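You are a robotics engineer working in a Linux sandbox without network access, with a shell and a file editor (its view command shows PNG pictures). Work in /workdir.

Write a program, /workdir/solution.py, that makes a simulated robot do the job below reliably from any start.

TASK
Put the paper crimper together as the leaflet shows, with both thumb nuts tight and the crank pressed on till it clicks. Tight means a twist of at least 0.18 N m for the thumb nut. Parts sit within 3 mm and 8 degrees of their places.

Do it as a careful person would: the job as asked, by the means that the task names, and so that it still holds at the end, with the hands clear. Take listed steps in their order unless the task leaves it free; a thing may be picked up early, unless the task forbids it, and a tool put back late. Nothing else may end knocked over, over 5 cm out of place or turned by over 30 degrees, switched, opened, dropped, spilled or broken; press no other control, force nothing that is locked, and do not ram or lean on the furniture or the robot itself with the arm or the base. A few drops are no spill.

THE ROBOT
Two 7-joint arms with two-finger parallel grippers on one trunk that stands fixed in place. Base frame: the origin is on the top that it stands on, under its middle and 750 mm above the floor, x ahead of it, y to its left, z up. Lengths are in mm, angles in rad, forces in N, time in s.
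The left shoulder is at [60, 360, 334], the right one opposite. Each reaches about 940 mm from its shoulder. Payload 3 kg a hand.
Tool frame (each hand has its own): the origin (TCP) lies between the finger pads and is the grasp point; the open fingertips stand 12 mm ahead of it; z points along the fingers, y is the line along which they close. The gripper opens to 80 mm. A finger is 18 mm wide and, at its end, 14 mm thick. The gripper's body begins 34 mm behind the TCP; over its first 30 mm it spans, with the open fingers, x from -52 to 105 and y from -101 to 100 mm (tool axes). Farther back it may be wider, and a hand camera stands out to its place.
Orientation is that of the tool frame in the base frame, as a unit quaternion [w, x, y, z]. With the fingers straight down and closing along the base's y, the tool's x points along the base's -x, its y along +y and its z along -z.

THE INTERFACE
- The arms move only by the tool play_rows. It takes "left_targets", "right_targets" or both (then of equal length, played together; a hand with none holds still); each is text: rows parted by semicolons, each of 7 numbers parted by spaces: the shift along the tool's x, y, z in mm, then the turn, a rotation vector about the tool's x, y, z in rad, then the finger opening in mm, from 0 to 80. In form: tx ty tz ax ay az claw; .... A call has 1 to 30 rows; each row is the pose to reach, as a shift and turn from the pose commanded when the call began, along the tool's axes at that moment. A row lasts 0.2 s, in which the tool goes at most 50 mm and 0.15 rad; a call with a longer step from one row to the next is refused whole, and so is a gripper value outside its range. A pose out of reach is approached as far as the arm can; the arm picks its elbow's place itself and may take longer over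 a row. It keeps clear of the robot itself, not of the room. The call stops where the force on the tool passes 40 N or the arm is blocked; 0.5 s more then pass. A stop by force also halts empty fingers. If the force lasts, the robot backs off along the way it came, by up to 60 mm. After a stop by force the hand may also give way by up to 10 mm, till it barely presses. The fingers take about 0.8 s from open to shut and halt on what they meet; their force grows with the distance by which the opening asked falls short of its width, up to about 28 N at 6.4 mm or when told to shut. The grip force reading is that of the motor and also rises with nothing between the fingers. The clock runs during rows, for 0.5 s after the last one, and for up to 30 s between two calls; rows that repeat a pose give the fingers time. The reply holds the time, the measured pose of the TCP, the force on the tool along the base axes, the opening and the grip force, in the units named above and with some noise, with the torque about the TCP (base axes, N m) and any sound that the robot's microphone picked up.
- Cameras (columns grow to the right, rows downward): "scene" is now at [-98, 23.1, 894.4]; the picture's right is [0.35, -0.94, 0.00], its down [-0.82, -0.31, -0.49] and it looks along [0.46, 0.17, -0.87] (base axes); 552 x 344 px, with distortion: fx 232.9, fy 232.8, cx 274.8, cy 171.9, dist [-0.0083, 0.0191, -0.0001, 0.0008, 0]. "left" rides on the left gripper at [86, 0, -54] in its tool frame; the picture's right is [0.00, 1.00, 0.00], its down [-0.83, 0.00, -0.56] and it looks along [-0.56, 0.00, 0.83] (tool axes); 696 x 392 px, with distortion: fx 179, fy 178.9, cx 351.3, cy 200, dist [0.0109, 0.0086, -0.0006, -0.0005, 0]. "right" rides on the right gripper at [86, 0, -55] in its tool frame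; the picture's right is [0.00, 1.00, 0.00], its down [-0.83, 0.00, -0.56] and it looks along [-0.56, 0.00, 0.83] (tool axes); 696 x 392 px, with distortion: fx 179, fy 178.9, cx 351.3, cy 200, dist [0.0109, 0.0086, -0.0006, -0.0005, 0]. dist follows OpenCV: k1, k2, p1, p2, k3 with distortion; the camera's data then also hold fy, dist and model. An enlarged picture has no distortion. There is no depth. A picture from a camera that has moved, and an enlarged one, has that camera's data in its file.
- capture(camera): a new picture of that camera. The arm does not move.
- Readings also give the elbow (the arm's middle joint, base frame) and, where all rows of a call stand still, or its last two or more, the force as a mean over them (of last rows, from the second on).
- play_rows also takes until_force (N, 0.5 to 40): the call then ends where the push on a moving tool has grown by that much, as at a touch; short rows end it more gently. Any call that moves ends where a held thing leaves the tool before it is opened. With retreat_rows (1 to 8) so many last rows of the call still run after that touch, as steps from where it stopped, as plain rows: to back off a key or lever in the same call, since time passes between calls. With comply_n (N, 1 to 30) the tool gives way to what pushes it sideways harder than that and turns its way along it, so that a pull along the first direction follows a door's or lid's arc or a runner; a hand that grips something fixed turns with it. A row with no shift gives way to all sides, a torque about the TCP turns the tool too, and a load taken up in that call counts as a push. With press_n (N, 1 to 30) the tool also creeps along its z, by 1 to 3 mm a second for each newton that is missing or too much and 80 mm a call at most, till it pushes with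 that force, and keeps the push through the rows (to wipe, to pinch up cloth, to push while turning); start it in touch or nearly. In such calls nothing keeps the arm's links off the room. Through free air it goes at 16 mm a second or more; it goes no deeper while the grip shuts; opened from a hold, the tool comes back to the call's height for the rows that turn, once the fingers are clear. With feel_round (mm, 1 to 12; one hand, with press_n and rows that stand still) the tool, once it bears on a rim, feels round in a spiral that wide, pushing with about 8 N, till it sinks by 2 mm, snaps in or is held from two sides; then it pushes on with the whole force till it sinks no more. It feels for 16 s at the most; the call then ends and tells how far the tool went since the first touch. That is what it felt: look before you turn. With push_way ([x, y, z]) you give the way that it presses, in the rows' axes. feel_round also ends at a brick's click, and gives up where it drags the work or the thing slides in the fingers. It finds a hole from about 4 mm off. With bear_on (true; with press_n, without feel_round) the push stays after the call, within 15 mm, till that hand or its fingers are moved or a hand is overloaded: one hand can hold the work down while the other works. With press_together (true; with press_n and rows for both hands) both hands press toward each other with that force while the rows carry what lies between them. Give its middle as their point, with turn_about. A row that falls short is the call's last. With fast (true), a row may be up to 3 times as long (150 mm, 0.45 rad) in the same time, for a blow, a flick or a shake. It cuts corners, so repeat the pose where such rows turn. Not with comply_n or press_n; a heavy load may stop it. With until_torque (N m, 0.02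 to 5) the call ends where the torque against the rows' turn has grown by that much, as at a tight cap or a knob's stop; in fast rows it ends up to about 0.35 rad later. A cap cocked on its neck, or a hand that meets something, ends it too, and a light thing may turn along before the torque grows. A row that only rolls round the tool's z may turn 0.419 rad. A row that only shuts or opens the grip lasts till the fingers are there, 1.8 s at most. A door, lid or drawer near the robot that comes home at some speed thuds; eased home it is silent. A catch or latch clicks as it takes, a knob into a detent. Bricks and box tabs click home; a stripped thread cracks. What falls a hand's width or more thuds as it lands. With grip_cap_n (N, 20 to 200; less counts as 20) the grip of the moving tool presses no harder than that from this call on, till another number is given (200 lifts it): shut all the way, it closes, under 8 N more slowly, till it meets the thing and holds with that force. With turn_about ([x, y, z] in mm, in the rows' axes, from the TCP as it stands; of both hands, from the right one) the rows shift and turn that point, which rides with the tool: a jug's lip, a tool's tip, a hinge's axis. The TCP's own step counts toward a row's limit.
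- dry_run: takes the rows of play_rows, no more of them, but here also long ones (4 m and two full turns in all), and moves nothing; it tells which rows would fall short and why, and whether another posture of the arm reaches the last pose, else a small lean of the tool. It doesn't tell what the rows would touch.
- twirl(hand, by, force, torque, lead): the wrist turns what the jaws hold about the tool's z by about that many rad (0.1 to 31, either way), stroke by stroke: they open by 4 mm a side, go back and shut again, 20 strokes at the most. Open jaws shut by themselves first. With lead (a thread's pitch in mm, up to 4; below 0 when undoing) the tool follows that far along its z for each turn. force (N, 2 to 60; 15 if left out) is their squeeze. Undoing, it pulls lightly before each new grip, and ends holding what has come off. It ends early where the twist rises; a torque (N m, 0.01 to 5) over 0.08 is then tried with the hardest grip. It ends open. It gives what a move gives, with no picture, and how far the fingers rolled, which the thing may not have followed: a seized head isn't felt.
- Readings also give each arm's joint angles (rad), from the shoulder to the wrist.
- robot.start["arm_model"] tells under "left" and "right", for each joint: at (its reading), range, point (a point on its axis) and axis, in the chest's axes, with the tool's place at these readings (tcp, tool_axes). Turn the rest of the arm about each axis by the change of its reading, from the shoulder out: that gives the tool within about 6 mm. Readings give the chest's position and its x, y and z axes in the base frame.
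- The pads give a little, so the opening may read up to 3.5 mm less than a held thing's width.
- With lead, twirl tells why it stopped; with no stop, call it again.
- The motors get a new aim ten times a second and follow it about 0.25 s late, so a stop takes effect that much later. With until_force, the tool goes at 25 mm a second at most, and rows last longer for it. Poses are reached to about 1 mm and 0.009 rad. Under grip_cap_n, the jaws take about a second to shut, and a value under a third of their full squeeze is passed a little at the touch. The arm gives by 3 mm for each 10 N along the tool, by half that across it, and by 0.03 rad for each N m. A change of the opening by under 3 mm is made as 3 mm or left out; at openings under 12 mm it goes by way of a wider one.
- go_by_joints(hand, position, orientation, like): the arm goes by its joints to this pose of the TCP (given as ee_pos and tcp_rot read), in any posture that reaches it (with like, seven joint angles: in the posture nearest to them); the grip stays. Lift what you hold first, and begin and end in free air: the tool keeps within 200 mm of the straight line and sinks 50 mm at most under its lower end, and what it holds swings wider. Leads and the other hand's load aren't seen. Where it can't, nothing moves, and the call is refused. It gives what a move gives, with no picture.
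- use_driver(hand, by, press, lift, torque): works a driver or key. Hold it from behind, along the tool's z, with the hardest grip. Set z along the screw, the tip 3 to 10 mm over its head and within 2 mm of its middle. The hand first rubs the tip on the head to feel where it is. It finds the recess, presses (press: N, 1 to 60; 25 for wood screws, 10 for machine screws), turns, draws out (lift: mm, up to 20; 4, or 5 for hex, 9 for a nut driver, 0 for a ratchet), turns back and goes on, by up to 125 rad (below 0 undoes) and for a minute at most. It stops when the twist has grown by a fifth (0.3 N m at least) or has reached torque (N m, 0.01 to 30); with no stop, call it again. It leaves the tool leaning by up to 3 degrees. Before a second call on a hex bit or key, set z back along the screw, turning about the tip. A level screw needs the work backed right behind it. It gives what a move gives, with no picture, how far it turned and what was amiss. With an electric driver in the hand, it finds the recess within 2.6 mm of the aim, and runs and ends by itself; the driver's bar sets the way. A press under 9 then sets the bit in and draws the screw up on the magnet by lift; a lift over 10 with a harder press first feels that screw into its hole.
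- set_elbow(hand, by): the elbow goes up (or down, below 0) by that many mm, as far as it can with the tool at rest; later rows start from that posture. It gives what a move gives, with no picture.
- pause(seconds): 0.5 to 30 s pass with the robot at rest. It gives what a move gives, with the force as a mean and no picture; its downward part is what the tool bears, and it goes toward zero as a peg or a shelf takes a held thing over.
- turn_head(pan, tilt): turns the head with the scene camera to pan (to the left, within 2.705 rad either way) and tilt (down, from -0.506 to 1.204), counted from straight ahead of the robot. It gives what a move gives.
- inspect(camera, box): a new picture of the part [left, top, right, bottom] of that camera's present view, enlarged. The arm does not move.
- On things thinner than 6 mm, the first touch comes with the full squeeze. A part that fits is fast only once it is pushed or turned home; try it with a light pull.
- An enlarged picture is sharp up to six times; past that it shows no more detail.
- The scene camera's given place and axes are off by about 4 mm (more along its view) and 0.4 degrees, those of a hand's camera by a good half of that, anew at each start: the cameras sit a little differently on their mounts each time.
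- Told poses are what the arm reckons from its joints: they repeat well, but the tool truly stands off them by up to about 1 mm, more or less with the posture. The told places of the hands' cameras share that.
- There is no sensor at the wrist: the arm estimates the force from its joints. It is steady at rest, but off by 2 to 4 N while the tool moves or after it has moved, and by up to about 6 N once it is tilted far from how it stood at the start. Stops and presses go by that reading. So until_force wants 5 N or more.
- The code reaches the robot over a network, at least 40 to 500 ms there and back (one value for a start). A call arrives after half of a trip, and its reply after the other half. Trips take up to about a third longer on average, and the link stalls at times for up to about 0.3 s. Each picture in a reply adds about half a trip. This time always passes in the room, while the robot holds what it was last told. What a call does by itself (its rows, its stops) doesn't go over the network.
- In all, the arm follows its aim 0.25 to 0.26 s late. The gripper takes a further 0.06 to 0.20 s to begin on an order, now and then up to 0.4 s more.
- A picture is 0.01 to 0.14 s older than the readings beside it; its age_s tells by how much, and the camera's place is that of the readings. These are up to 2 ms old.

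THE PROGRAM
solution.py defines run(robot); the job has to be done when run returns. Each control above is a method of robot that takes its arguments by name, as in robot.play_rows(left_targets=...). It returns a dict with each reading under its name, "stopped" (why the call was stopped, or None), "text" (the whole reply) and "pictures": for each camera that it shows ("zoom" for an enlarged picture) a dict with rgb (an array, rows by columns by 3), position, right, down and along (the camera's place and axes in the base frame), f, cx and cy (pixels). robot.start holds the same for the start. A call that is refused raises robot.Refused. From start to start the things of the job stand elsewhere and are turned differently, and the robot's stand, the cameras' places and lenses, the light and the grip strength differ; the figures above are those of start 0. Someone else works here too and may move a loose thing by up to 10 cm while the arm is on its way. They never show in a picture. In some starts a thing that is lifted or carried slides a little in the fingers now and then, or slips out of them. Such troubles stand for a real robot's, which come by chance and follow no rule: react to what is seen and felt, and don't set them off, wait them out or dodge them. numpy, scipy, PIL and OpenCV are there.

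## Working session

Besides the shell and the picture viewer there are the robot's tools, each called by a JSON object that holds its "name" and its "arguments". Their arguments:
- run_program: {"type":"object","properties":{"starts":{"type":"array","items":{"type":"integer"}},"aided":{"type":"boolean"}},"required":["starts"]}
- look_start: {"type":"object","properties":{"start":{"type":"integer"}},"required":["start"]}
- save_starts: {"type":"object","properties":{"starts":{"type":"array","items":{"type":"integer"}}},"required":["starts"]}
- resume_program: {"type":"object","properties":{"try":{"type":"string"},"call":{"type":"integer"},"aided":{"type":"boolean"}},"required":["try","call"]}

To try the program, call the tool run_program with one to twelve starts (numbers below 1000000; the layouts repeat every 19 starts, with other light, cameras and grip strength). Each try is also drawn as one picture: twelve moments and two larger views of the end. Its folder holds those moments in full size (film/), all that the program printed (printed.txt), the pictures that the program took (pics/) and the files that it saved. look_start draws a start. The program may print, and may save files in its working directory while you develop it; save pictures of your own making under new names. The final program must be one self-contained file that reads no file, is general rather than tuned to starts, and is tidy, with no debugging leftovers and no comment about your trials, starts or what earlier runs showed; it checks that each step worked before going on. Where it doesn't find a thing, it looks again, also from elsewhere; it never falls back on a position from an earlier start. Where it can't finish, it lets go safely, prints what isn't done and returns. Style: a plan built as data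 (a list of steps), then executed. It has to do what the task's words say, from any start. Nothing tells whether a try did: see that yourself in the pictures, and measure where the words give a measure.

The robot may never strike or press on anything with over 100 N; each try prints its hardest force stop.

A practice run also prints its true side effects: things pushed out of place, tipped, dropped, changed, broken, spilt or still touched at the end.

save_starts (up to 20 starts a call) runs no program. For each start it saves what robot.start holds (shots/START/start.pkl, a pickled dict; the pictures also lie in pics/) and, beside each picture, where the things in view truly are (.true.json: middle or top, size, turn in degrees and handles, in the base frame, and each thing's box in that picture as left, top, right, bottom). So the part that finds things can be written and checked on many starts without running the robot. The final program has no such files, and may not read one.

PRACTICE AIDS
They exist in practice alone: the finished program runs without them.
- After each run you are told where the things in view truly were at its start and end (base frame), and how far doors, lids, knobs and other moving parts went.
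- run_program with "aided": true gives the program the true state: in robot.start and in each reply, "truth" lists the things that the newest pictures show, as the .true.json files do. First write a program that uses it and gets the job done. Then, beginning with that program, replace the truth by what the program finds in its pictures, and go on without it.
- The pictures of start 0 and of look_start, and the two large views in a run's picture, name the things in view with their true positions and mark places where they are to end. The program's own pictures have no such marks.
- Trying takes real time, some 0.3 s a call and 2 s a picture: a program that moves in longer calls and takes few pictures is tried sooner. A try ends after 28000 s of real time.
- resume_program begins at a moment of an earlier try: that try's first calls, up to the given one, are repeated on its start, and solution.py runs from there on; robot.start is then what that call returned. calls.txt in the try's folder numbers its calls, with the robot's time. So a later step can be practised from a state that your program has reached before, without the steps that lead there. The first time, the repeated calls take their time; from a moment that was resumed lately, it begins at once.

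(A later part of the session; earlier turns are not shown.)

{"name": "run_program", "arguments": {"starts": [57,58,59,60,61,62,65,66,68,70,73,74], "aided": true}}

```text
start 57: the program ran to its end; ended at 1391 s after 798 calls; force stops 0; side effects: none; picture: runs/046_start57/film.png
truly, at the start (base frame, mm): crimper base middle [254.0, 84.0, 38.0], turned -89.0 degrees; idler roller middle [185.0, 380.0, 30.0], turned -47.0 degrees; drive roller middle [179.0, 261.0, 38.0], turned -5.0 degrees; spacer sleeve middle [224.0, -71.0, 26.0], turned -101.0 degrees; spacer sleeve middle [212.0, -29.0, 26.0], turned 135.0 degrees; bridge plate middle [310.0, 295.0, 22.0], turned -90.0 degrees; thumb nut middle [281.0, -192.0, 13.0], turned 120.0 degrees; thumb nut middle [332.0, -41.0, 13.0], turned 94.0 degrees; crank middle [275.0, -92.0, 15.0], turned -111.0 degrees; orange middle [647.0, -526.0, 106.0], turned -41.0 degrees; glue nozzle middle [480.0, -345.0, 169.0], turned to 120.0 degrees (shut 0.0, open 120.0); glue bottle collar middle [480.0, -345.0, 150.0], turned -128.0 degrees; one-petal cone middle [710.0, -370.0, 6.0], its own corners [[694.0, -359.0, 13.0], [692.0, -381.0, 11.0], [726.0, -372.0, 2.0], [727.0, -369.0, 2.0]], 84% lying open; narrow two-petal cone middle [710.0, -310.0, 7.0], its own corners [[684.0, -315.0, 15.0], [684.0, -317.0, 9.0], [709.0, -336.0, 11.0], [723.0, -296.0, 4.0]], 100% lying open; orange middle [674.0, -591.0, 164.0], turned -90.0 degrees; narrow three-petal cone middle [600.0, -310.0, 27.0], its own corners [[574.0, -282.0, 2.0], [588.0, -348.0, 2.0], [625.0, -338.0, 2.0], [630.0, -283.0, 1.0]], 67% lying open
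truly, at the end (base frame, mm): crimper base middle [255.0, 84.0, 38.0], turned -91.0 degrees; idler roller middle [255.0, 105.0, 41.0], turned 8.0 degrees; drive roller middle [255.0, 63.0, 49.0], turned -179.0 degrees; spacer sleeve middle [254.0, 20.0, 35.0], turned 22.0 degrees; bridge plate middle [254.0, 83.0, 59.0], turned -91.0 degrees; thumb nut middle [254.0, 20.0, 70.0], turned 105.0 degrees; thumb nut middle [256.0, 148.0, 70.0], turned 84.0 degrees; crank middle [259.0, 46.0, 90.0], turned -77.0 degrees; art brush middle [-60.0, -590.0, 5.0], turned -90.0 degrees
truly, parts that move: glue nozzle turns from 0 (shut) to 120 (open) degrees: 120 at the start, 120 to 120 on the way, 120 at the end
second sleeve on its post: the sleeve is no longer in the hand
second sleeve on its post: the sleeve is not seen on the base
bridge over the posts and shafts: the bridge is no longer in the hand
first thumb nut on its post: the thumb nut is no longer in the hand
first thumb nut on its post: the thumb nut is no longer in the hand
crank on the drive shaft: the crank is no longer in the hand
crank on the drive shaft: the crank is no longer in the hand
The paper crimper is put together.
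end at 1391.0

start 58: the program ran to its end; ended at 1905 s after 968 calls; force stops 0; side effects: none; picture: runs/046_start58/film.png
truly, at the start (base frame, mm): crimper base middle [311.0, 44.0, 38.0], turned -84.0 degrees; idler roller middle [265.0, 329.0, 30.0], turned 91.0 degrees; drive roller middle [269.0, 218.0, 38.0], turned -41.0 degrees; spacer sleeve middle [368.0, -73.0, 26.0], turned -91.0 degrees; spacer sleeve middle [330.0, -198.0, 26.0], turned 19.0 degrees; bridge plate middle [360.0, 245.0, 22.0], turned -90.0 degrees; thumb nut middle [248.0, -183.0, 13.0], turned 157.0 degrees; thumb nut middle [350.0, -256.0, 8.0], turned -166.0 degrees; crank middle [282.0, -247.0, 13.0], turned -113.0 degrees; glue nozzle middle [530.0, -395.0, 169.0], turned to 120.0 degrees (shut 0.0, open 120.0); glue bottle collar middle [530.0, -395.0, 150.0], turned -128.0 degrees; crimper leaflet middle [546.0, 21.0, 133.0], turned -96.0 degrees; glue bottle middle [530.0, -395.0, 78.0], turned -128.0 degrees; narrow three-petal cone middle [650.0, -360.0, 27.0], its own corners [[624.0, -332.0, 2.0], [638.0, -398.0, 2.0], [675.0, -388.0, 2.0], [680.0, -333.0, 1.0]], 67% lying open; wide three-petal cone middle [650.0, -460.0, 18.0], its own corners [[614.0, -426.0, 16.0], [622.0, -500.0, 9.0], [641.0, -500.0, 30.0], [675.0, -454.0, 3.0]], 52% lying open; orange middle [696.0, -576.0, 106.0], turned -41.0 degrees
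truly, at the end (base frame, mm): crimper base middle [310.0, 44.0, 38.0], turned -86.0 degrees; idler roller middle [309.0, 65.0, 41.0], turned 145.0 degrees; drive roller middle [312.0, 23.0, 49.0], turned 80.0 degrees; spacer sleeve middle [315.0, -19.0, 35.0], turned -163.0 degrees; spacer sleeve middle [306.0, 108.0, 35.0], turned -23.0 degrees; bridge plate middle [311.0, 45.0, 59.0], turned -86.0 degrees; thumb nut middle [315.0, -20.0, 70.0], turned 99.0 degrees; thumb nut middle [306.0, 108.0, 70.0], turned -154.0 degrees; crank middle [45.0, -210.0, 9.0], turned -78.0 degrees
truly, parts that move: glue nozzle turns from 0 (shut) to 120 (open) degrees: 120 at the start, 120 to 120 on the way, 120 at the end; sixty second key slides from 0 (shut) to 2 (open) mm: -0 at the start, -0 to -0 on the way, -0 at the end; thirty second key slides from 0 (shut) to 2 (open) mm: -0 at the start, -0 to -0 on the way, -0 at the end
idler roller on the white pin: the idler roller is no longer in the hand
idler roller on the white pin: the idler roller is not where it was seen
drive roller on the pink pin: the drive roller is no longer in the hand
first sleeve on its post: the sleeve is no longer in the hand
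bridge over the posts and shafts: the bridge is no longer in the hand
second thumb nut on its post: the thumb nut is no longer in the hand
second thumb nut on its post: the thumb nut is no longer in the hand
crank on the drive shaft: the crank is no longer in the hand
crank on the drive shaft: the fingers did not close on the crank
crank on the drive shaft: no crank is to be seen
crank on the drive shaft: no crank is to be seen
crank on the drive shaft: no crank is to be seen
crank on the drive shaft: no crank is to be seen
crank on the drive shaft: no crank is to be seen
crank on the drive shaft: no crank is to be seen
Not done: crank on the drive shaft; crank pressed till it clicks; crank turned as in the leaflet; hands clear
end at 1904.4

start 59: the program ran to its end; ended at 1897 s after 997 calls; force stops 0; side effects: none; picture: runs/046_start59/film.png
truly, at the start (base frame, mm): crimper base middle [315.0, 40.0, 38.0], turned -90.0 degrees; idler roller middle [220.0, 238.0, 30.0], turned -16.0 degrees; drive roller middle [210.0, 153.0, 36.0], turned -115.0 degrees; spacer sleeve middle [405.0, -205.0, 26.0], turned 18.0 degrees; spacer sleeve middle [224.0, -276.0, 8.0], turned 179.0 degrees; bridge plate middle [360.0, 245.0, 22.0], turned -90.0 degrees; thumb nut middle [206.0, -137.0, 8.0], turned 139.0 degrees; thumb nut middle [262.0, -181.0, 13.0], turned -47.0 degrees; crank middle [285.0, -77.0, 12.0], turned -32.0 degrees; glue nozzle middle [530.0, -395.0, 169.0], turned to 120.0 degrees (shut 0.0, open 120.0); glue bottle collar middle [530.0, -395.0, 150.0], turned -128.0 degrees; glue bottle middle [530.0, -395.0, 78.0], turned -128.0 degrees; narrow three-petal cone middle [650.0, -360.0, 27.0], its own corners [[624.0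, -332.0, 2.0], [638.0, -398.0, 2.0], [675.0, -388.0, 2.0], [680.0, -333.0, 1.0]], 67% lying open; flattened three-petal cone middle [650.0, -260.0, 12.0], its own corners [[642.0, -239.0, 1.0], [615.0, -288.0, 0.0], [701.0, -304.0, 5.0], [647.0, -238.0, 3.0]], 64% lying open; wide three-petal cone middle [650.0, -460.0, 18.0], its own corners [[614.0, -426.0, 16.0], [622.0, -500.0, 9.0], [641.0, -499.0, 30.0], [675.0, -454.0, 3.0]], 52% lying open; orange middle [697.0, -576.0, 106.0], turned -41.0 degrees
truly, at the end (base frame, mm): crimper base middle [315.0, 38.0, 38.0], turned -91.0 degrees; idler roller middle [315.0, 59.0, 41.0], turned -111.0 degrees; drive roller middle [315.0, 17.0, 49.0], turned -31.0 degrees; bridge plate middle [315.0, 37.0, 59.0], turned -92.0 degrees; thumb nut middle [317.0, 102.0, 70.0], turned 139.0 degrees; thumb nut middle [314.0, -26.0, 70.0], turned -57.0 degrees; crank middle [318.0, 0.0, 90.0], turned -79.0 degrees
truly, parts that move: glue nozzle turns from 0 (shut) to 120 (open) degrees: 120 at the start, 120 to 120 on the way, 120 at the end
drive roller on the pink pin: the drive roller is no longer in the hand
drive roller on the pink pin: the drive roller is not where it was seen
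drive roller on the pink pin: the drive roller is not where it was seen
drive roller on the pink pin: the drive roller is not where it was seen
drive roller on the pink pin: the drive roller is not where it was seen
bridge over the posts and shafts: the bridge is no longer in the hand
bridge over the posts and shafts: the bridge is no longer in the hand
first thumb nut on its post: the thumb nut is no longer in the hand
crank on the drive shaft: the crank is no longer in the hand
crank on the drive shaft: the crank is no longer in the hand
crank on the drive shaft: the crank is no longer in the hand
crank on the drive shaft: the left arm finds no way
The paper crimper is put together.
end at 1896.5

start 60: the program ran to its end; ended at 1417 s after 862 calls; force stops 0; side effects: none; picture: runs/046_start60/film.png
truly, at the start (base frame, mm): crimper base middle [345.0, 36.0, 38.0], turned -78.0 degrees; idler roller middle [263.0, 320.0, 30.0], turned -156.0 degrees; drive roller middle [220.0, 226.0, 38.0], turned 73.0 degrees; spacer sleeve middle [221.0, -230.0, 26.0], turned -132.0 degrees; spacer sleeve middle [352.0, -78.0, 26.0], turned 5.0 degrees; bridge plate middle [360.0, 245.0, 22.0], turned -90.0 degrees; thumb nut middle [402.0, -222.0, 13.0], turned 50.0 degrees; thumb nut middle [236.0, -99.0, 13.0], turned 10.0 degrees; crank middle [364.0, -131.0, 15.0], turned 94.0 degrees; glue nozzle middle [530.0, -395.0, 169.0], turned to 120.0 degrees (shut 0.0, open 120.0); glue bottle collar middle [530.0, -395.0, 150.0], turned -128.0 degrees; crimper leaflet middle [542.0, 74.0, 133.0], turned -87.0 degrees; glue bottle middle [530.0, -395.0, 78.0], turned -128.0 degrees; flattened three-petal cone middle [650.0, -260.0, 12.0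], its own corners [[642.0, -239.0, 1.0], [615.0, -288.0, 0.0], [701.0, -304.0, 5.0], [647.0, -238.0, 3.0]], 64% lying open; narrow three-petal cone middle [650.0, -360.0, 27.0], its own corners [[624.0, -332.0, 2.0], [638.0, -398.0, 2.0], [675.0, -388.0, 2.0], [680.0, -333.0, 1.0]], 67% lying open; glue dish middle [610.0, 395.0, 18.0], turned -90.0 degrees
truly, at the end (base frame, mm): crimper base middle [343.0, 37.0, 38.0], turned -79.0 degrees; idler roller middle [338.0, 58.0, 41.0], turned 130.0 degrees; drive roller middle [347.0, 17.0, 49.0], turned -92.0 degrees; bridge plate middle [343.0, 37.0, 59.0], turned -79.0 degrees; thumb nut middle [331.0, 100.0, 70.0], turned 22.0 degrees; thumb nut middle [355.0, -26.0, 70.0], turned -148.0 degrees; crank middle [354.0, 1.0, 90.0], turned -66.0 degrees
truly, parts that move: glue nozzle turns from 0 (shut) to 120 (open) degrees: 120 at the start, 120 to 120 on the way, 120 at the end; thirty second key slides from 0 (shut) to 2 (open) mm: -0 at the start, -0 to -0 on the way, -0 at the end
drive roller on the pink pin: the drive roller is no longer in the hand
first sleeve on its post: the sleeve is no longer in the hand
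bridge over the posts and shafts: the bridge is no longer in the hand
second thumb nut on its post: the thumb nut is no longer in the hand
second thumb nut on its post: the thumb nut is no longer in the hand
second thumb nut on its post: the thumb nut is no longer in the hand
second thumb nut on its post: the thumb nut is no longer in the hand
crank on the drive shaft: the crank is no longer in the hand
crank on the drive shaft: the crank is no longer in the hand
The paper crimper is put together.
end at 1417.1

start 61: the program ran to its end; ended at 1488 s after 978 calls; force stops 0; side effects: none; picture: runs/046_start61/film.png
truly, at the start (base frame, mm): crimper base middle [304.0, 32.0, 38.0], turned -92.0 degrees; idler roller middle [230.0, 265.0, 30.0], turned 146.0 degrees; drive roller middle [251.0, 166.0, 38.0], turned -84.0 degrees; spacer sleeve middle [336.0, -244.0, 26.0], turned 3.0 degrees; spacer sleeve middle [355.0, -99.0, 26.0], turned -11.0 degrees; bridge plate middle [360.0, 245.0, 22.0], turned -90.0 degrees; thumb nut middle [216.0, -157.0, 13.0], turned 156.0 degrees; thumb nut middle [276.0, -250.0, 13.0], turned -19.0 degrees; crank middle [406.0, -223.0, 12.0], turned 45.0 degrees; glue nozzle middle [530.0, -395.0, 169.0], turned to 120.0 degrees (shut 0.0, open 120.0); glue bottle collar middle [530.0, -395.0, 150.0], turned -128.0 degrees; glue bottle middle [530.0, -395.0, 78.0], turned -128.0 degrees; crimper leaflet middle [539.0, 44.0, 133.0], turned -93.0 degrees; flattened three-petal cone middle [650.0, -260.0, 12.0], its own corners [[642.0, -239.0, 1.0], [615.0, -288.0, 0.0], [701.0, -304.0, 5.0], [647.0, -238.0, 3.0]], 64% lying open; narrow three-petal cone middle [650.0, -360.0, 27.0], its own corners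 [[624.0, -332.0, 2.0], [638.0, -398.0, 2.0], [675.0, -388.0, 2.0], [680.0, -333.0, 1.0]], 67% lying open; fittings board middle [302.0, -169.0, 12.0], turned -95.0 degrees
truly, at the end (base frame, mm): crimper base middle [305.0, 32.0, 38.0], turned -92.0 degrees; idler roller middle [305.0, 53.0, 41.0], turned 114.0 degrees; drive roller middle [304.0, 11.0, 49.0], turned -105.0 degrees; bridge plate middle [305.0, 32.0, 59.0], turned -92.0 degrees; thumb nut middle [303.0, -32.0, 70.0], turned 121.0 degrees; thumb nut middle [307.0, 96.0, 70.0], turned 33.0 degrees; crank middle [62.0, -245.0, 17.0], turned -142.0 degrees
truly, parts that move: glue nozzle turns from 0 (shut) to 120 (open) degrees: 120 at the start, 120 to 120 on the way, 120 at the end; sixty second key slides from 0 (shut) to 2 (open) mm: -0 at the start, -0 to -0 on the way, -0 at the end; thirty second key slides from 0 (shut) to 2 (open) mm: -0 at the start, -0 to -0 on the way, -0 at the end
idler roller on the white pin: the idler roller is no longer in the hand
first sleeve on its post: the sleeve is no longer in the hand
bridge over the posts and shafts: the bridge is no longer in the hand
bridge over the posts and shafts: the bridge is no longer in the hand
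first thumb nut on its post: the thumb nut is no longer in the hand
first thumb nut on its post: the thumb nut is no longer in the hand
crank on the drive shaft: the crank is no longer in the hand
crank on the drive shaft: the crank is no longer in the hand
crank on the drive shaft: no grasp reaches the crank
crank on the drive shaft: no grasp reaches the crank
crank on the drive shaft: the crank is not where it was seen
crank on the drive shaft: the crank is not where it was seen
crank on the drive shaft: no grasp reaches the crank
crank on the drive shaft: no grasp reaches the crank
Not done: crank on the drive shaft; crank pressed till it clicks; crank turned as in the leaflet; hands clear
end at 1487.7

start 62: the program ran to its end; ended at 1168 s after 698 calls; force stops 0; side effects: none; picture: runs/046_start62/film.png
truly, at the start (base frame, mm): crimper base middle [265.0, -10.0, 38.0], turned -90.0 degrees; idler roller middle [180.0, 236.0, 30.0], turned 5.0 degrees; drive roller middle [236.0, 173.0, 38.0], turned 2.0 degrees; spacer sleeve middle [218.0, -219.0, 26.0], turned 167.0 degrees; spacer sleeve middle [327.0, -136.0, 26.0], turned -105.0 degrees; bridge plate middle [302.0, 185.0, 22.0], turned -89.0 degrees; thumb nut middle [271.0, -236.0, 13.0], turned 161.0 degrees; thumb nut middle [180.0, -301.0, 13.0], turned 112.0 degrees; crank middle [164.0, -128.0, 11.0], turned 47.0 degrees; glue nozzle middle [480.0, -445.0, 169.0], turned to 120.0 degrees (shut 0.0, open 120.0); glue bottle collar middle [480.0, -445.0, 150.0], turned -128.0 degrees; glue bottle middle [480.0, -445.0, 78.0], turned -128.0 degrees; crimper leaflet middle [497.0, 6.0, 133.0], turned -93.0 degrees; narrow three-petal cone middle [600.0, -410.0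, 27.0], its own corners [[574.0, -382.0, 2.0], [588.0, -448.0, 2.0], [625.0, -438.0, 2.0], [630.0, -383.0, 1.0]], 67% lying open; flattened three-petal cone middle [600.0, -310.0, 12.0], its own corners [[592.0, -289.0, 1.0], [565.0, -338.0, 0.0], [651.0, -354.0, 5.0], [597.0, -288.0, 3.0]], 64% lying open; wide three-petal cone middle [600.0, -510.0, 18.0], its own corners [[564.0, -476.0, 16.0], [572.0, -550.0, 9.0], [591.0, -549.0, 30.0], [625.0, -504.0, 3.0]], 52% lying open
truly, at the end (base frame, mm): crimper base middle [266.0, -10.0, 38.0], turned -91.0 degrees; idler roller middle [267.0, 11.0, 41.0], turned 61.0 degrees; drive roller middle [266.0, -31.0, 49.0], turned -155.0 degrees; bridge plate middle [266.0, -10.0, 59.0], turned -92.0 degrees; thumb nut middle [265.0, -74.0, 70.0], turned 110.0 degrees; thumb nut middle [267.0, 54.0, 70.0], turned 50.0 degrees; crank middle [269.0, -48.0, 90.0], turned -79.0 degrees; art brush middle [-60.0, -690.0, 5.0], turned -90.0 degrees
truly, parts that move: glue nozzle turns from 0 (shut) to 120 (open) degrees: 120 at the start, 120 to 120 on the way, 120 at the end; thirty second key slides from 0 (shut) to 2 (open) mm: -0 at the start, -0 to -0 on the way, -0 at the end; sixty second key slides from 0 (shut) to 2 (open) mm: -0 at the start, -0 to -0 on the way, -0 at the end; glue gun trigger slides from 0 (shut) to 12 (open) mm: -0 at the start, -0 to -0 on the way, -0 at the end
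idler roller on the white pin: the idler roller is no longer in the hand
first thumb nut on its post: the thumb nut is no longer in the hand
first thumb nut on its post: the thumb nut is no longer in the hand
crank on the drive shaft: the crank is no longer in the hand
crank on the drive shaft: the crank is no longer in the hand
The paper crimper is put together.
end at 1167.7

start 65: the program ran to its end; ended at 972 s after 626 calls; force stops 0; side effects: none; picture: runs/046_start65/film.png
truly, at the start (base frame, mm): crimper base middle [314.0, -6.0, 38.0], turned -85.0 degrees; idler roller middle [206.0, 295.0, 28.0], turned 94.0 degrees; drive roller middle [305.0, 140.0, 38.0], turned -172.0 degrees; spacer sleeve middle [271.0, -146.0, 26.0], turned -31.0 degrees; spacer sleeve middle [371.0, -266.0, 26.0], turned -105.0 degrees; bridge plate middle [360.0, 195.0, 22.0], turned -90.0 degrees; thumb nut middle [279.0, -302.0, 11.0], turned 8.0 degrees; thumb nut middle [347.0, -123.0, 13.0], turned -101.0 degrees; crank middle [321.0, -202.0, 15.0], turned -35.0 degrees; glue nozzle middle [530.0, -445.0, 169.0], turned to 120.0 degrees (shut 0.0, open 120.0); glue bottle collar middle [530.0, -445.0, 150.0], turned -128.0 degrees; crimper leaflet middle [534.0, 17.0, 133.0], turned -91.0 degrees; glue bottle middle [530.0, -445.0, 78.0], turned -128.0 degrees; narrow three-petal cone middle [650.0, -410.0, 27.0], its own corners [[624.0, -382.0, 2.0], [638.0, -448.0, 2.0], [675.0, -438.0, 2.0], [680.0, -383.0, 1.0]], 67% lying open; wide three-petal cone middle [650.0, -510.0, 18.0], its own corners [[614.0, -476.0, 16.0], [622.0, -550.0, 9.0], [641.0, -549.0, 30.0], [675.0, -504.0, 3.0]], 52% lying open; flattened three-petal cone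 middle [650.0, -310.0, 12.0], its own corners [[642.0, -289.0, 1.0], [615.0, -338.0, 0.0], [701.0, -354.0, 5.0], [647.0, -288.0, 3.0]], 64% lying open
truly, at the end (base frame, mm): crimper base middle [313.0, -5.0, 38.0], turned -86.0 degrees; idler roller middle [312.0, 17.0, 41.0], turned 42.0 degrees; drive roller middle [314.0, -26.0, 49.0], turned 161.0 degrees; bridge plate middle [313.0, -4.0, 59.0], turned -86.0 degrees; thumb nut middle [309.0, 59.0, 70.0], turned -34.0 degrees; thumb nut middle [317.0, -69.0, 70.0], turned -75.0 degrees; crank middle [319.0, -42.0, 90.0], turned -73.0 degrees
truly, parts that move: glue nozzle turns from 0 (shut) to 120 (open) degrees: 120 at the start, 120 to 120 on the way, 120 at the end; thirty second key slides from 0 (shut) to 2 (open) mm: -0 at the start, -0 to -0 on the way, -0 at the end; sixty second key slides from 0 (shut) to 2 (open) mm: -0 at the start, -0 to -0 on the way, -0 at the end
bridge over the posts and shafts: the bridge is no longer in the hand
first thumb nut on its post: the thumb nut is no longer in the hand
first thumb nut on its post: the thumb nut is no longer in the hand
crank on the drive shaft: the crank is no longer in the hand
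The paper crimper is put together.
end at 972.4

start 66: the program ran to its end; ended at 1196 s after 799 calls; force stops 0; side effects: none; picture: runs/046_start66/film.png
truly, at the start (base frame, mm): crimper base middle [310.0, 44.0, 38.0], turned -91.0 degrees; idler roller middle [218.0, 345.0, 28.0], turned -171.0 degrees; drive roller middle [285.0, 231.0, 38.0], turned 6.0 degrees; spacer sleeve middle [193.0, -234.0, 8.0], turned -94.0 degrees; spacer sleeve middle [406.0, -95.0, 26.0], turned -176.0 degrees; bridge plate middle [360.0, 245.0, 22.0], turned -90.0 degrees; thumb nut middle [367.0, -264.0, 8.0], turned -34.0 degrees; thumb nut middle [297.0, -242.0, 13.0], turned -23.0 degrees; crank middle [297.0, -181.0, 15.0], turned -135.0 degrees; glue nozzle middle [530.0, -395.0, 169.0], turned to 120.0 degrees (shut 0.0, open 120.0); glue bottle collar middle [530.0, -395.0, 150.0], turned -128.0 degrees; glue bottle middle [530.0, -395.0, 78.0], turned -128.0 degrees; crimper leaflet middle [547.0, 52.0, 133.0], turned -85.0 degrees; narrow three-petal cone middle [650.0, -360.0, 27.0], its own corners [[624.0, -332.0, 2.0], [638.0, -398.0, 2.0], [675.0, -388.0, 2.0], [680.0, -333.0, 1.0]], 67% lying open; flattened three-petal cone middle [650.0, -260.0, 12.0], its own corners [[642.0, -239.0, 1.0], [615.0, -288.0, 0.0], [701.0, -304.0, 5.0], [647.0, -238.0, 3.0]], 64% lying open; wide three-petal cone middle [650.0, -460.0, 18.0], its own corners [[614.0, -426.0, 16.0], [622.0, -500.0, 9.0], [641.0, -499.0, 30.0], [675.0, -454.0, 3.0]], 52% lying open
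truly, at the end (base frame, mm): crimper base middle [310.0, 43.0, 38.0], turned -92.0 degrees; idler roller middle [310.0, 65.0, 41.0], turned 92.0 degrees; drive roller middle [309.0, 22.0, 49.0], turned -103.0 degrees; spacer sleeve middle [311.0, 107.0, 35.0], turned -130.0 degrees; bridge plate middle [309.0, 44.0, 59.0], turned -91.0 degrees; thumb nut middle [308.0, -20.0, 70.0], turned -54.0 degrees; thumb nut middle [312.0, 107.0, 70.0], turned -1.0 degrees; crank middle [313.0, 6.0, 90.0], turned -79.0 degrees
truly, parts that move: glue nozzle turns from 0 (shut) to 120 (open) degrees: 120 at the start, 120 to 120 on the way, 120 at the end; thirty second key slides from 0 (shut) to 2 (open) mm: -0 at the start, -0 to -0 on the way, -0 at the end
drive roller on the pink pin: the drive roller is not where it was seen
drive roller on the pink pin: the drive roller is no longer in the hand
bridge over the posts and shafts: the bridge is no longer in the hand
bridge over the posts and shafts: the bridge is no longer in the hand
first thumb nut on its post: the thumb nut is no longer in the hand
first thumb nut on its post: the thumb nut is no longer in the hand
crank on the drive shaft: the crank is no longer in the hand
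crank on the drive shaft: the crank is no longer in the hand
The paper crimper is put together.
end at 1195.8

start 68: the program ran to its end; ended at 560 s after 310 calls; force stops 0; side effects: none; picture: runs/046_start68/film.png
truly, at the start (base frame, mm): crimper base middle [267.0, 104.0, 38.0], turned -93.0 degrees; idler roller middle [248.0, 319.0, 30.0], turned 95.0 degrees; drive roller middle [213.0, 247.0, 38.0], turned -90.0 degrees; spacer sleeve middle [301.0, -68.0, 26.0], turned 68.0 degrees; spacer sleeve middle [288.0, -238.0, 8.0], turned 0.0 degrees; bridge plate middle [310.0, 295.0, 22.0], turned -90.0 degrees; thumb nut middle [345.0, -203.0, 13.0], turned 75.0 degrees; thumb nut middle [232.0, -89.0, 13.0], turned 31.0 degrees; crank middle [349.0, -32.0, 13.0], turned -90.0 degrees; glue nozzle middle [480.0, -345.0, 169.0], turned to 120.0 degrees (shut 0.0, open 120.0); glue bottle collar middle [480.0, -345.0, 150.0], turned -128.0 degrees; crimper leaflet middle [497.0, 150.0, 133.0], turned -93.0 degrees; glue bottle middle [480.0, -345.0, 78.0], turned -128.0 degrees; narrow three-petal cone middle [600.0, -310.0, 27.0], its own corners [[574.0, -282.0, 2.0], [588.0, -348.0, 2.0], [625.0, -338.0, 2.0], [630.0, -283.0, 1.0]], 67% lying open; flattened three-petal cone middle [600.0, -210.0, 12.0], its own corners [[592.0, -189.0, 1.0], [565.0, -238.0, 0.0], [651.0, -254.0, 5.0], [597.0, -189.0, 3.0]], 64% lying open; wide three-petal cone middle [600.0, -410.0, 18.0], its own corners [[564.0, -376.0, 16.0], [572.0, -450.0, 9.0], [591.0, -450.0, 30.0], [625.0, -404.0, 3.0]], 52% lying open
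truly, at the end (base frame, mm): crimper base middle [267.0, 104.0, 38.0], turned -93.0 degrees; idler roller middle [268.0, 125.0, 41.0], turned 35.0 degrees; drive roller middle [200.0, 264.0, 45.0], turned -96.0 degrees; spacer sleeve middle [301.0, -68.0, 26.0], turned 68.0 degrees; spacer sleeve middle [288.0, -238.0, 8.0], turned 0.0 degrees; bridge plate middle [310.0, 295.0, 22.0], turned -90.0 degrees; thumb nut middle [345.0, -203.0, 13.0], turned 75.0 degrees; thumb nut middle [232.0, -89.0, 13.0], turned 31.0 degrees; crank middle [349.0, -32.0, 13.0], turned -90.0 degrees; art brush middle [-60.0, -590.0, 5.0], turned -90.0 degrees
truly, parts that move: glue nozzle turns from 0 (shut) to 120 (open) degrees: 120 at the start, 120 to 120 on the way, 120 at the end
drive roller on the pink pin: the drive roller is no longer in the hand
drive roller on the pink pin: the drive roller is not where it was seen
drive roller on the pink pin: the drive roller is not where it was seen
drive roller on the pink pin: no drive roller is to be seen
drive roller on the pink pin: no drive roller is to be seen
drive roller on the pink pin: no drive roller is to be seen
drive roller on the pink pin: no drive roller is to be seen
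drive roller on the pink pin: no drive roller is to be seen
Not done: drive roller on the pink pin; first sleeve on its post; second sleeve on its post; bridge over the posts and shafts; first thumb nut on its post; first thumb nut tight; second thumb nut on its post; second thumb nut tight; crank on the drive shaft; crank pressed till it clicks; crank turned as in the leaflet; hands clear
end at 560.2

start 70: the program ran to its end; ended at 1187 s after 773 calls; force stops 0; side effects: none; picture: runs/046_start70/film.png
truly, at the start (base frame, mm): crimper base middle [265.0, -10.0, 38.0], turned -90.0 degrees; idler roller middle [197.0, 277.0, 30.0], turned 21.0 degrees; drive roller middle [234.0, 117.0, 38.0], turned 87.0 degrees; spacer sleeve middle [187.0, -136.0, 26.0], turned 8.0 degrees; spacer sleeve middle [355.0, -100.0, 8.0], turned 4.0 degrees; bridge plate middle [310.0, 195.0, 22.0], turned -90.0 degrees; thumb nut middle [290.0, -140.0, 13.0], turned -166.0 degrees; thumb nut middle [278.0, -299.0, 13.0], turned 168.0 degrees; crank middle [213.0, -314.0, 11.0], turned 150.0 degrees; glue nozzle middle [480.0, -445.0, 169.0], turned to 120.0 degrees (shut 0.0, open 120.0); glue bottle collar middle [480.0, -445.0, 150.0], turned -128.0 degrees; glue bottle middle [480.0, -445.0, 78.0], turned -128.0 degrees; crimper leaflet middle [498.0, -15.0, 133.0], turned -91.0 degrees; narrow three-petal cone middle [600.0, -410.0, 27.0], its own corners [[574.0, -382.0, 2.0], [588.0, -448.0, 2.0], [625.0, -438.0, 2.0], [630.0, -383.0, 1.0]], 67% lying open; wide three-petal cone middle [600.0, -510.0, 18.0], its own corners [[564.0, -476.0, 16.0], [572.0, -550.0, 9.0], [591.0, -549.0, 30.0], [625.0, -504.0, 3.0]], 52% lying open; orange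 middle [647.0, -626.0, 106.0], turned -41.0 degrees
truly, at the end (base frame, mm): crimper base middle [265.0, -9.0, 38.0], turned -90.0 degrees; idler roller middle [265.0, 12.0, 41.0], turned 111.0 degrees; drive roller middle [265.0, -30.0, 49.0], turned -50.0 degrees; bridge plate middle [265.0, -10.0, 59.0], turned -91.0 degrees; thumb nut middle [265.0, -73.0, 70.0], turned 170.0 degrees; thumb nut middle [265.0, 55.0, 70.0], turned 172.0 degrees; crank middle [269.0, -47.0, 90.0], turned -77.0 degrees; art brush middle [-60.0, -690.0, 5.0], turned -90.0 degrees
truly, parts that move: glue nozzle turns from 0 (shut) to 120 (open) degrees: 120 at the start, 120 to 120 on the way, 120 at the end; glue gun trigger slides from 0 (shut) to 12 (open) mm: -0 at the start, -0 to -0 on the way, -0 at the end
second sleeve on its post: the sleeve is no longer in the hand
bridge over the posts and shafts: the bridge is no longer in the hand
second thumb nut on its post: the thumb nut is no longer in the hand
second thumb nut on its post: the thumb nut is no longer in the hand
crank on the drive shaft: the crank is no longer in the hand
crank on the drive shaft: the crank is no longer in the hand
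The paper crimper is put together.
end at 1186.6

start 73: the program ran to its end; ended at 657 s after 411 calls; force stops 0; side effects: none; picture: runs/046_start73/film.png
truly, at the start (base frame, mm): crimper base middle [309.0, 96.0, 38.0], turned 84.0 degrees; idler roller middle [229.0, 381.0, 30.0], turned -24.0 degrees; drive roller middle [374.0, 359.0, 36.0], turned 163.0 degrees; spacer sleeve middle [263.0, -41.0, 26.0], turned 122.0 degrees; spacer sleeve middle [348.0, -151.0, 26.0], turned -163.0 degrees; bridge plate middle [310.0, 295.0, 22.0], turned -90.0 degrees; thumb nut middle [321.0, -204.0, 10.0], turned -54.0 degrees; thumb nut middle [273.0, -204.0, 10.0], turned 61.0 degrees; crank middle [287.0, -95.0, 15.0], turned 123.0 degrees; glue nozzle middle [480.0, -345.0, 169.0], turned to 120.0 degrees (shut 0.0, open 120.0); glue bottle collar middle [480.0, -345.0, 150.0], turned -128.0 degrees; crimper leaflet middle [491.0, 101.0, 133.0], turned -92.0 degrees; flattened three-petal cone middle [600.0, -210.0, 12.0], its own corners [[592.0, -189.0, 1.0], [565.0, -238.0, 0.0], [651.0, -254.0, 5.0], [597.0, -188.0, 3.0]], 64% lying open; glue bottle middle [480.0, -345.0, 78.0], turned -128.0 degrees; narrow three-petal cone middle [600.0, -310.0, 27.0], its own corners [[574.0, -282.0, 2.0], [588.0, -348.0, 2.0], [625.0, -338.0, 2.0], [630.0, -283.0, 1.0]], 67% lying open; wide two-petal cone middle [710.0, -230.0, 11.0], its own corners [[680.0, -223.0, 23.0], [700.0, -257.0, 1.0], [711.0, -264.0, 15.0], [728.0, -215.0, 4.0]], 48% lying open
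truly, at the end (base frame, mm): crimper base middle [309.0, 96.0, 38.0], turned 84.0 degrees; idler roller middle [307.0, 75.0, 41.0], turned -121.0 degrees; drive roller middle [311.0, 117.0, 49.0], turned 45.0 degrees; spacer sleeve middle [303.0, 33.0, 36.0], turned 29.0 degrees; spacer sleeve middle [316.0, 159.0, 36.0], turned -129.0 degrees; bridge plate middle [376.0, 88.0, 4.0], turned -90.0 degrees; thumb nut middle [321.0, -204.0, 10.0], turned -54.0 degrees; thumb nut middle [273.0, -204.0, 10.0], turned 61.0 degrees; crank middle [287.0, -95.0, 15.0], turned 123.0 degrees; art brush middle [-60.0, -590.0, 5.0], turned -90.0 degrees
truly, parts that move: glue nozzle turns from 0 (shut) to 120 (open) degrees: 120 at the start, 120 to 120 on the way, 120 at the end
idler roller on the white pin: the idler roller is no longer in the hand
bridge over the posts and shafts: the bridge is no longer in the hand
bridge over the posts and shafts: the bridge is no longer in the hand
bridge over the posts and shafts: no grasp reaches the bridge
bridge over the posts and shafts: no grasp reaches the bridge
bridge over the posts and shafts: no grasp reaches the bridge
bridge over the posts and shafts: no grasp reaches the bridge
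bridge over the posts and shafts: no grasp reaches the bridge
bridge over the posts and shafts: no grasp reaches the bridge
Not done: bridge over the posts and shafts; first thumb nut on its post; first thumb nut tight; second thumb nut on its post; second thumb nut tight; crank on the drive shaft; crank pressed till it clicks; crank turned as in the leaflet; hands clear
end at 656.6

start 74: the program ran to its end; ended at 1190 s after 810 calls; force stops 0; side effects: none; picture: runs/046_start74/film.png
truly, at the start (base frame, mm): crimper base middle [307.0, 95.0, 38.0], turned -87.0 degrees; idler roller middle [201.0, 370.0, 28.0], turned 18.0 degrees; drive roller middle [286.0, 295.0, 38.0], turned -113.0 degrees; spacer sleeve middle [251.0, -188.0, 26.0], turned 141.0 degrees; spacer sleeve middle [358.0, -146.0, 26.0], turned 38.0 degrees; bridge plate middle [360.0, 295.0, 22.0], turned -90.0 degrees; thumb nut middle [244.0, -107.0, 13.0], turned -93.0 degrees; thumb nut middle [393.0, -213.0, 10.0], turned -146.0 degrees; crank middle [322.0, -216.0, 11.0], turned 69.0 degrees; glue nozzle middle [530.0, -345.0, 169.0], turned to 120.0 degrees (shut 0.0, open 120.0); glue bottle collar middle [530.0, -345.0, 150.0], turned -128.0 degrees; crimper leaflet middle [549.0, 71.0, 133.0], turned -89.0 degrees; glue bottle middle [530.0, -345.0, 78.0], turned -128.0 degrees; glue dish middle [610.0, 445.0, 18.0], turned -90.0 degrees; flattened three-petal cone middle [650.0, -210.0, 12.0], its own corners [[642.0, -189.0, 1.0], [615.0, -238.0, 0.0], [701.0, -254.0, 5.0], [647.0, -188.0, 3.0]], 64% lying open; narrow three-petal cone middle [650.0, -310.0, 27.0], its own corners [[624.0, -282.0, 2.0], [638.0, -348.0, 2.0], [675.0, -338.0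, 2.0], [680.0, -283.0, 1.0]], 67% lying open
truly, at the end (base frame, mm): crimper base middle [305.0, 93.0, 38.0], turned -88.0 degrees; idler roller middle [305.0, 114.0, 41.0], turned 33.0 degrees; drive roller middle [306.0, 72.0, 49.0], turned -174.0 degrees; bridge plate middle [305.0, 93.0, 59.0], turned -89.0 degrees; thumb nut middle [303.0, 157.0, 70.0], turned -100.0 degrees; thumb nut middle [307.0, 29.0, 70.0], turned -173.0 degrees; crank middle [310.0, 55.0, 90.0], turned -76.0 degrees
truly, parts that move: glue nozzle turns from 0 (shut) to 120 (open) degrees: 120 at the start, 120 to 120 on the way, 120 at the end; sixty second key slides from 0 (shut) to 2 (open) mm: -0 at the start, -0 to -0 on the way, -0 at the end; thirty second key slides from 0 (shut) to 2 (open) mm: -0 at the start, -0 to -0 on the way, -0 at the end
drive roller on the pink pin: the drive roller is no longer in the hand
first sleeve on its post: the sleeve is no longer in the hand
bridge over the posts and shafts: the bridge is no longer in the hand
bridge over the posts and shafts: the bridge is no longer in the hand
first thumb nut on its post: the thumb nut is no longer in the hand
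first thumb nut on its post: the thumb nut is no longer in the hand
crank on the drive shaft: the crank is no longer in the hand
crank on the drive shaft: the crank is no longer in the hand
The paper crimper is put together.
end at 1190.3
```

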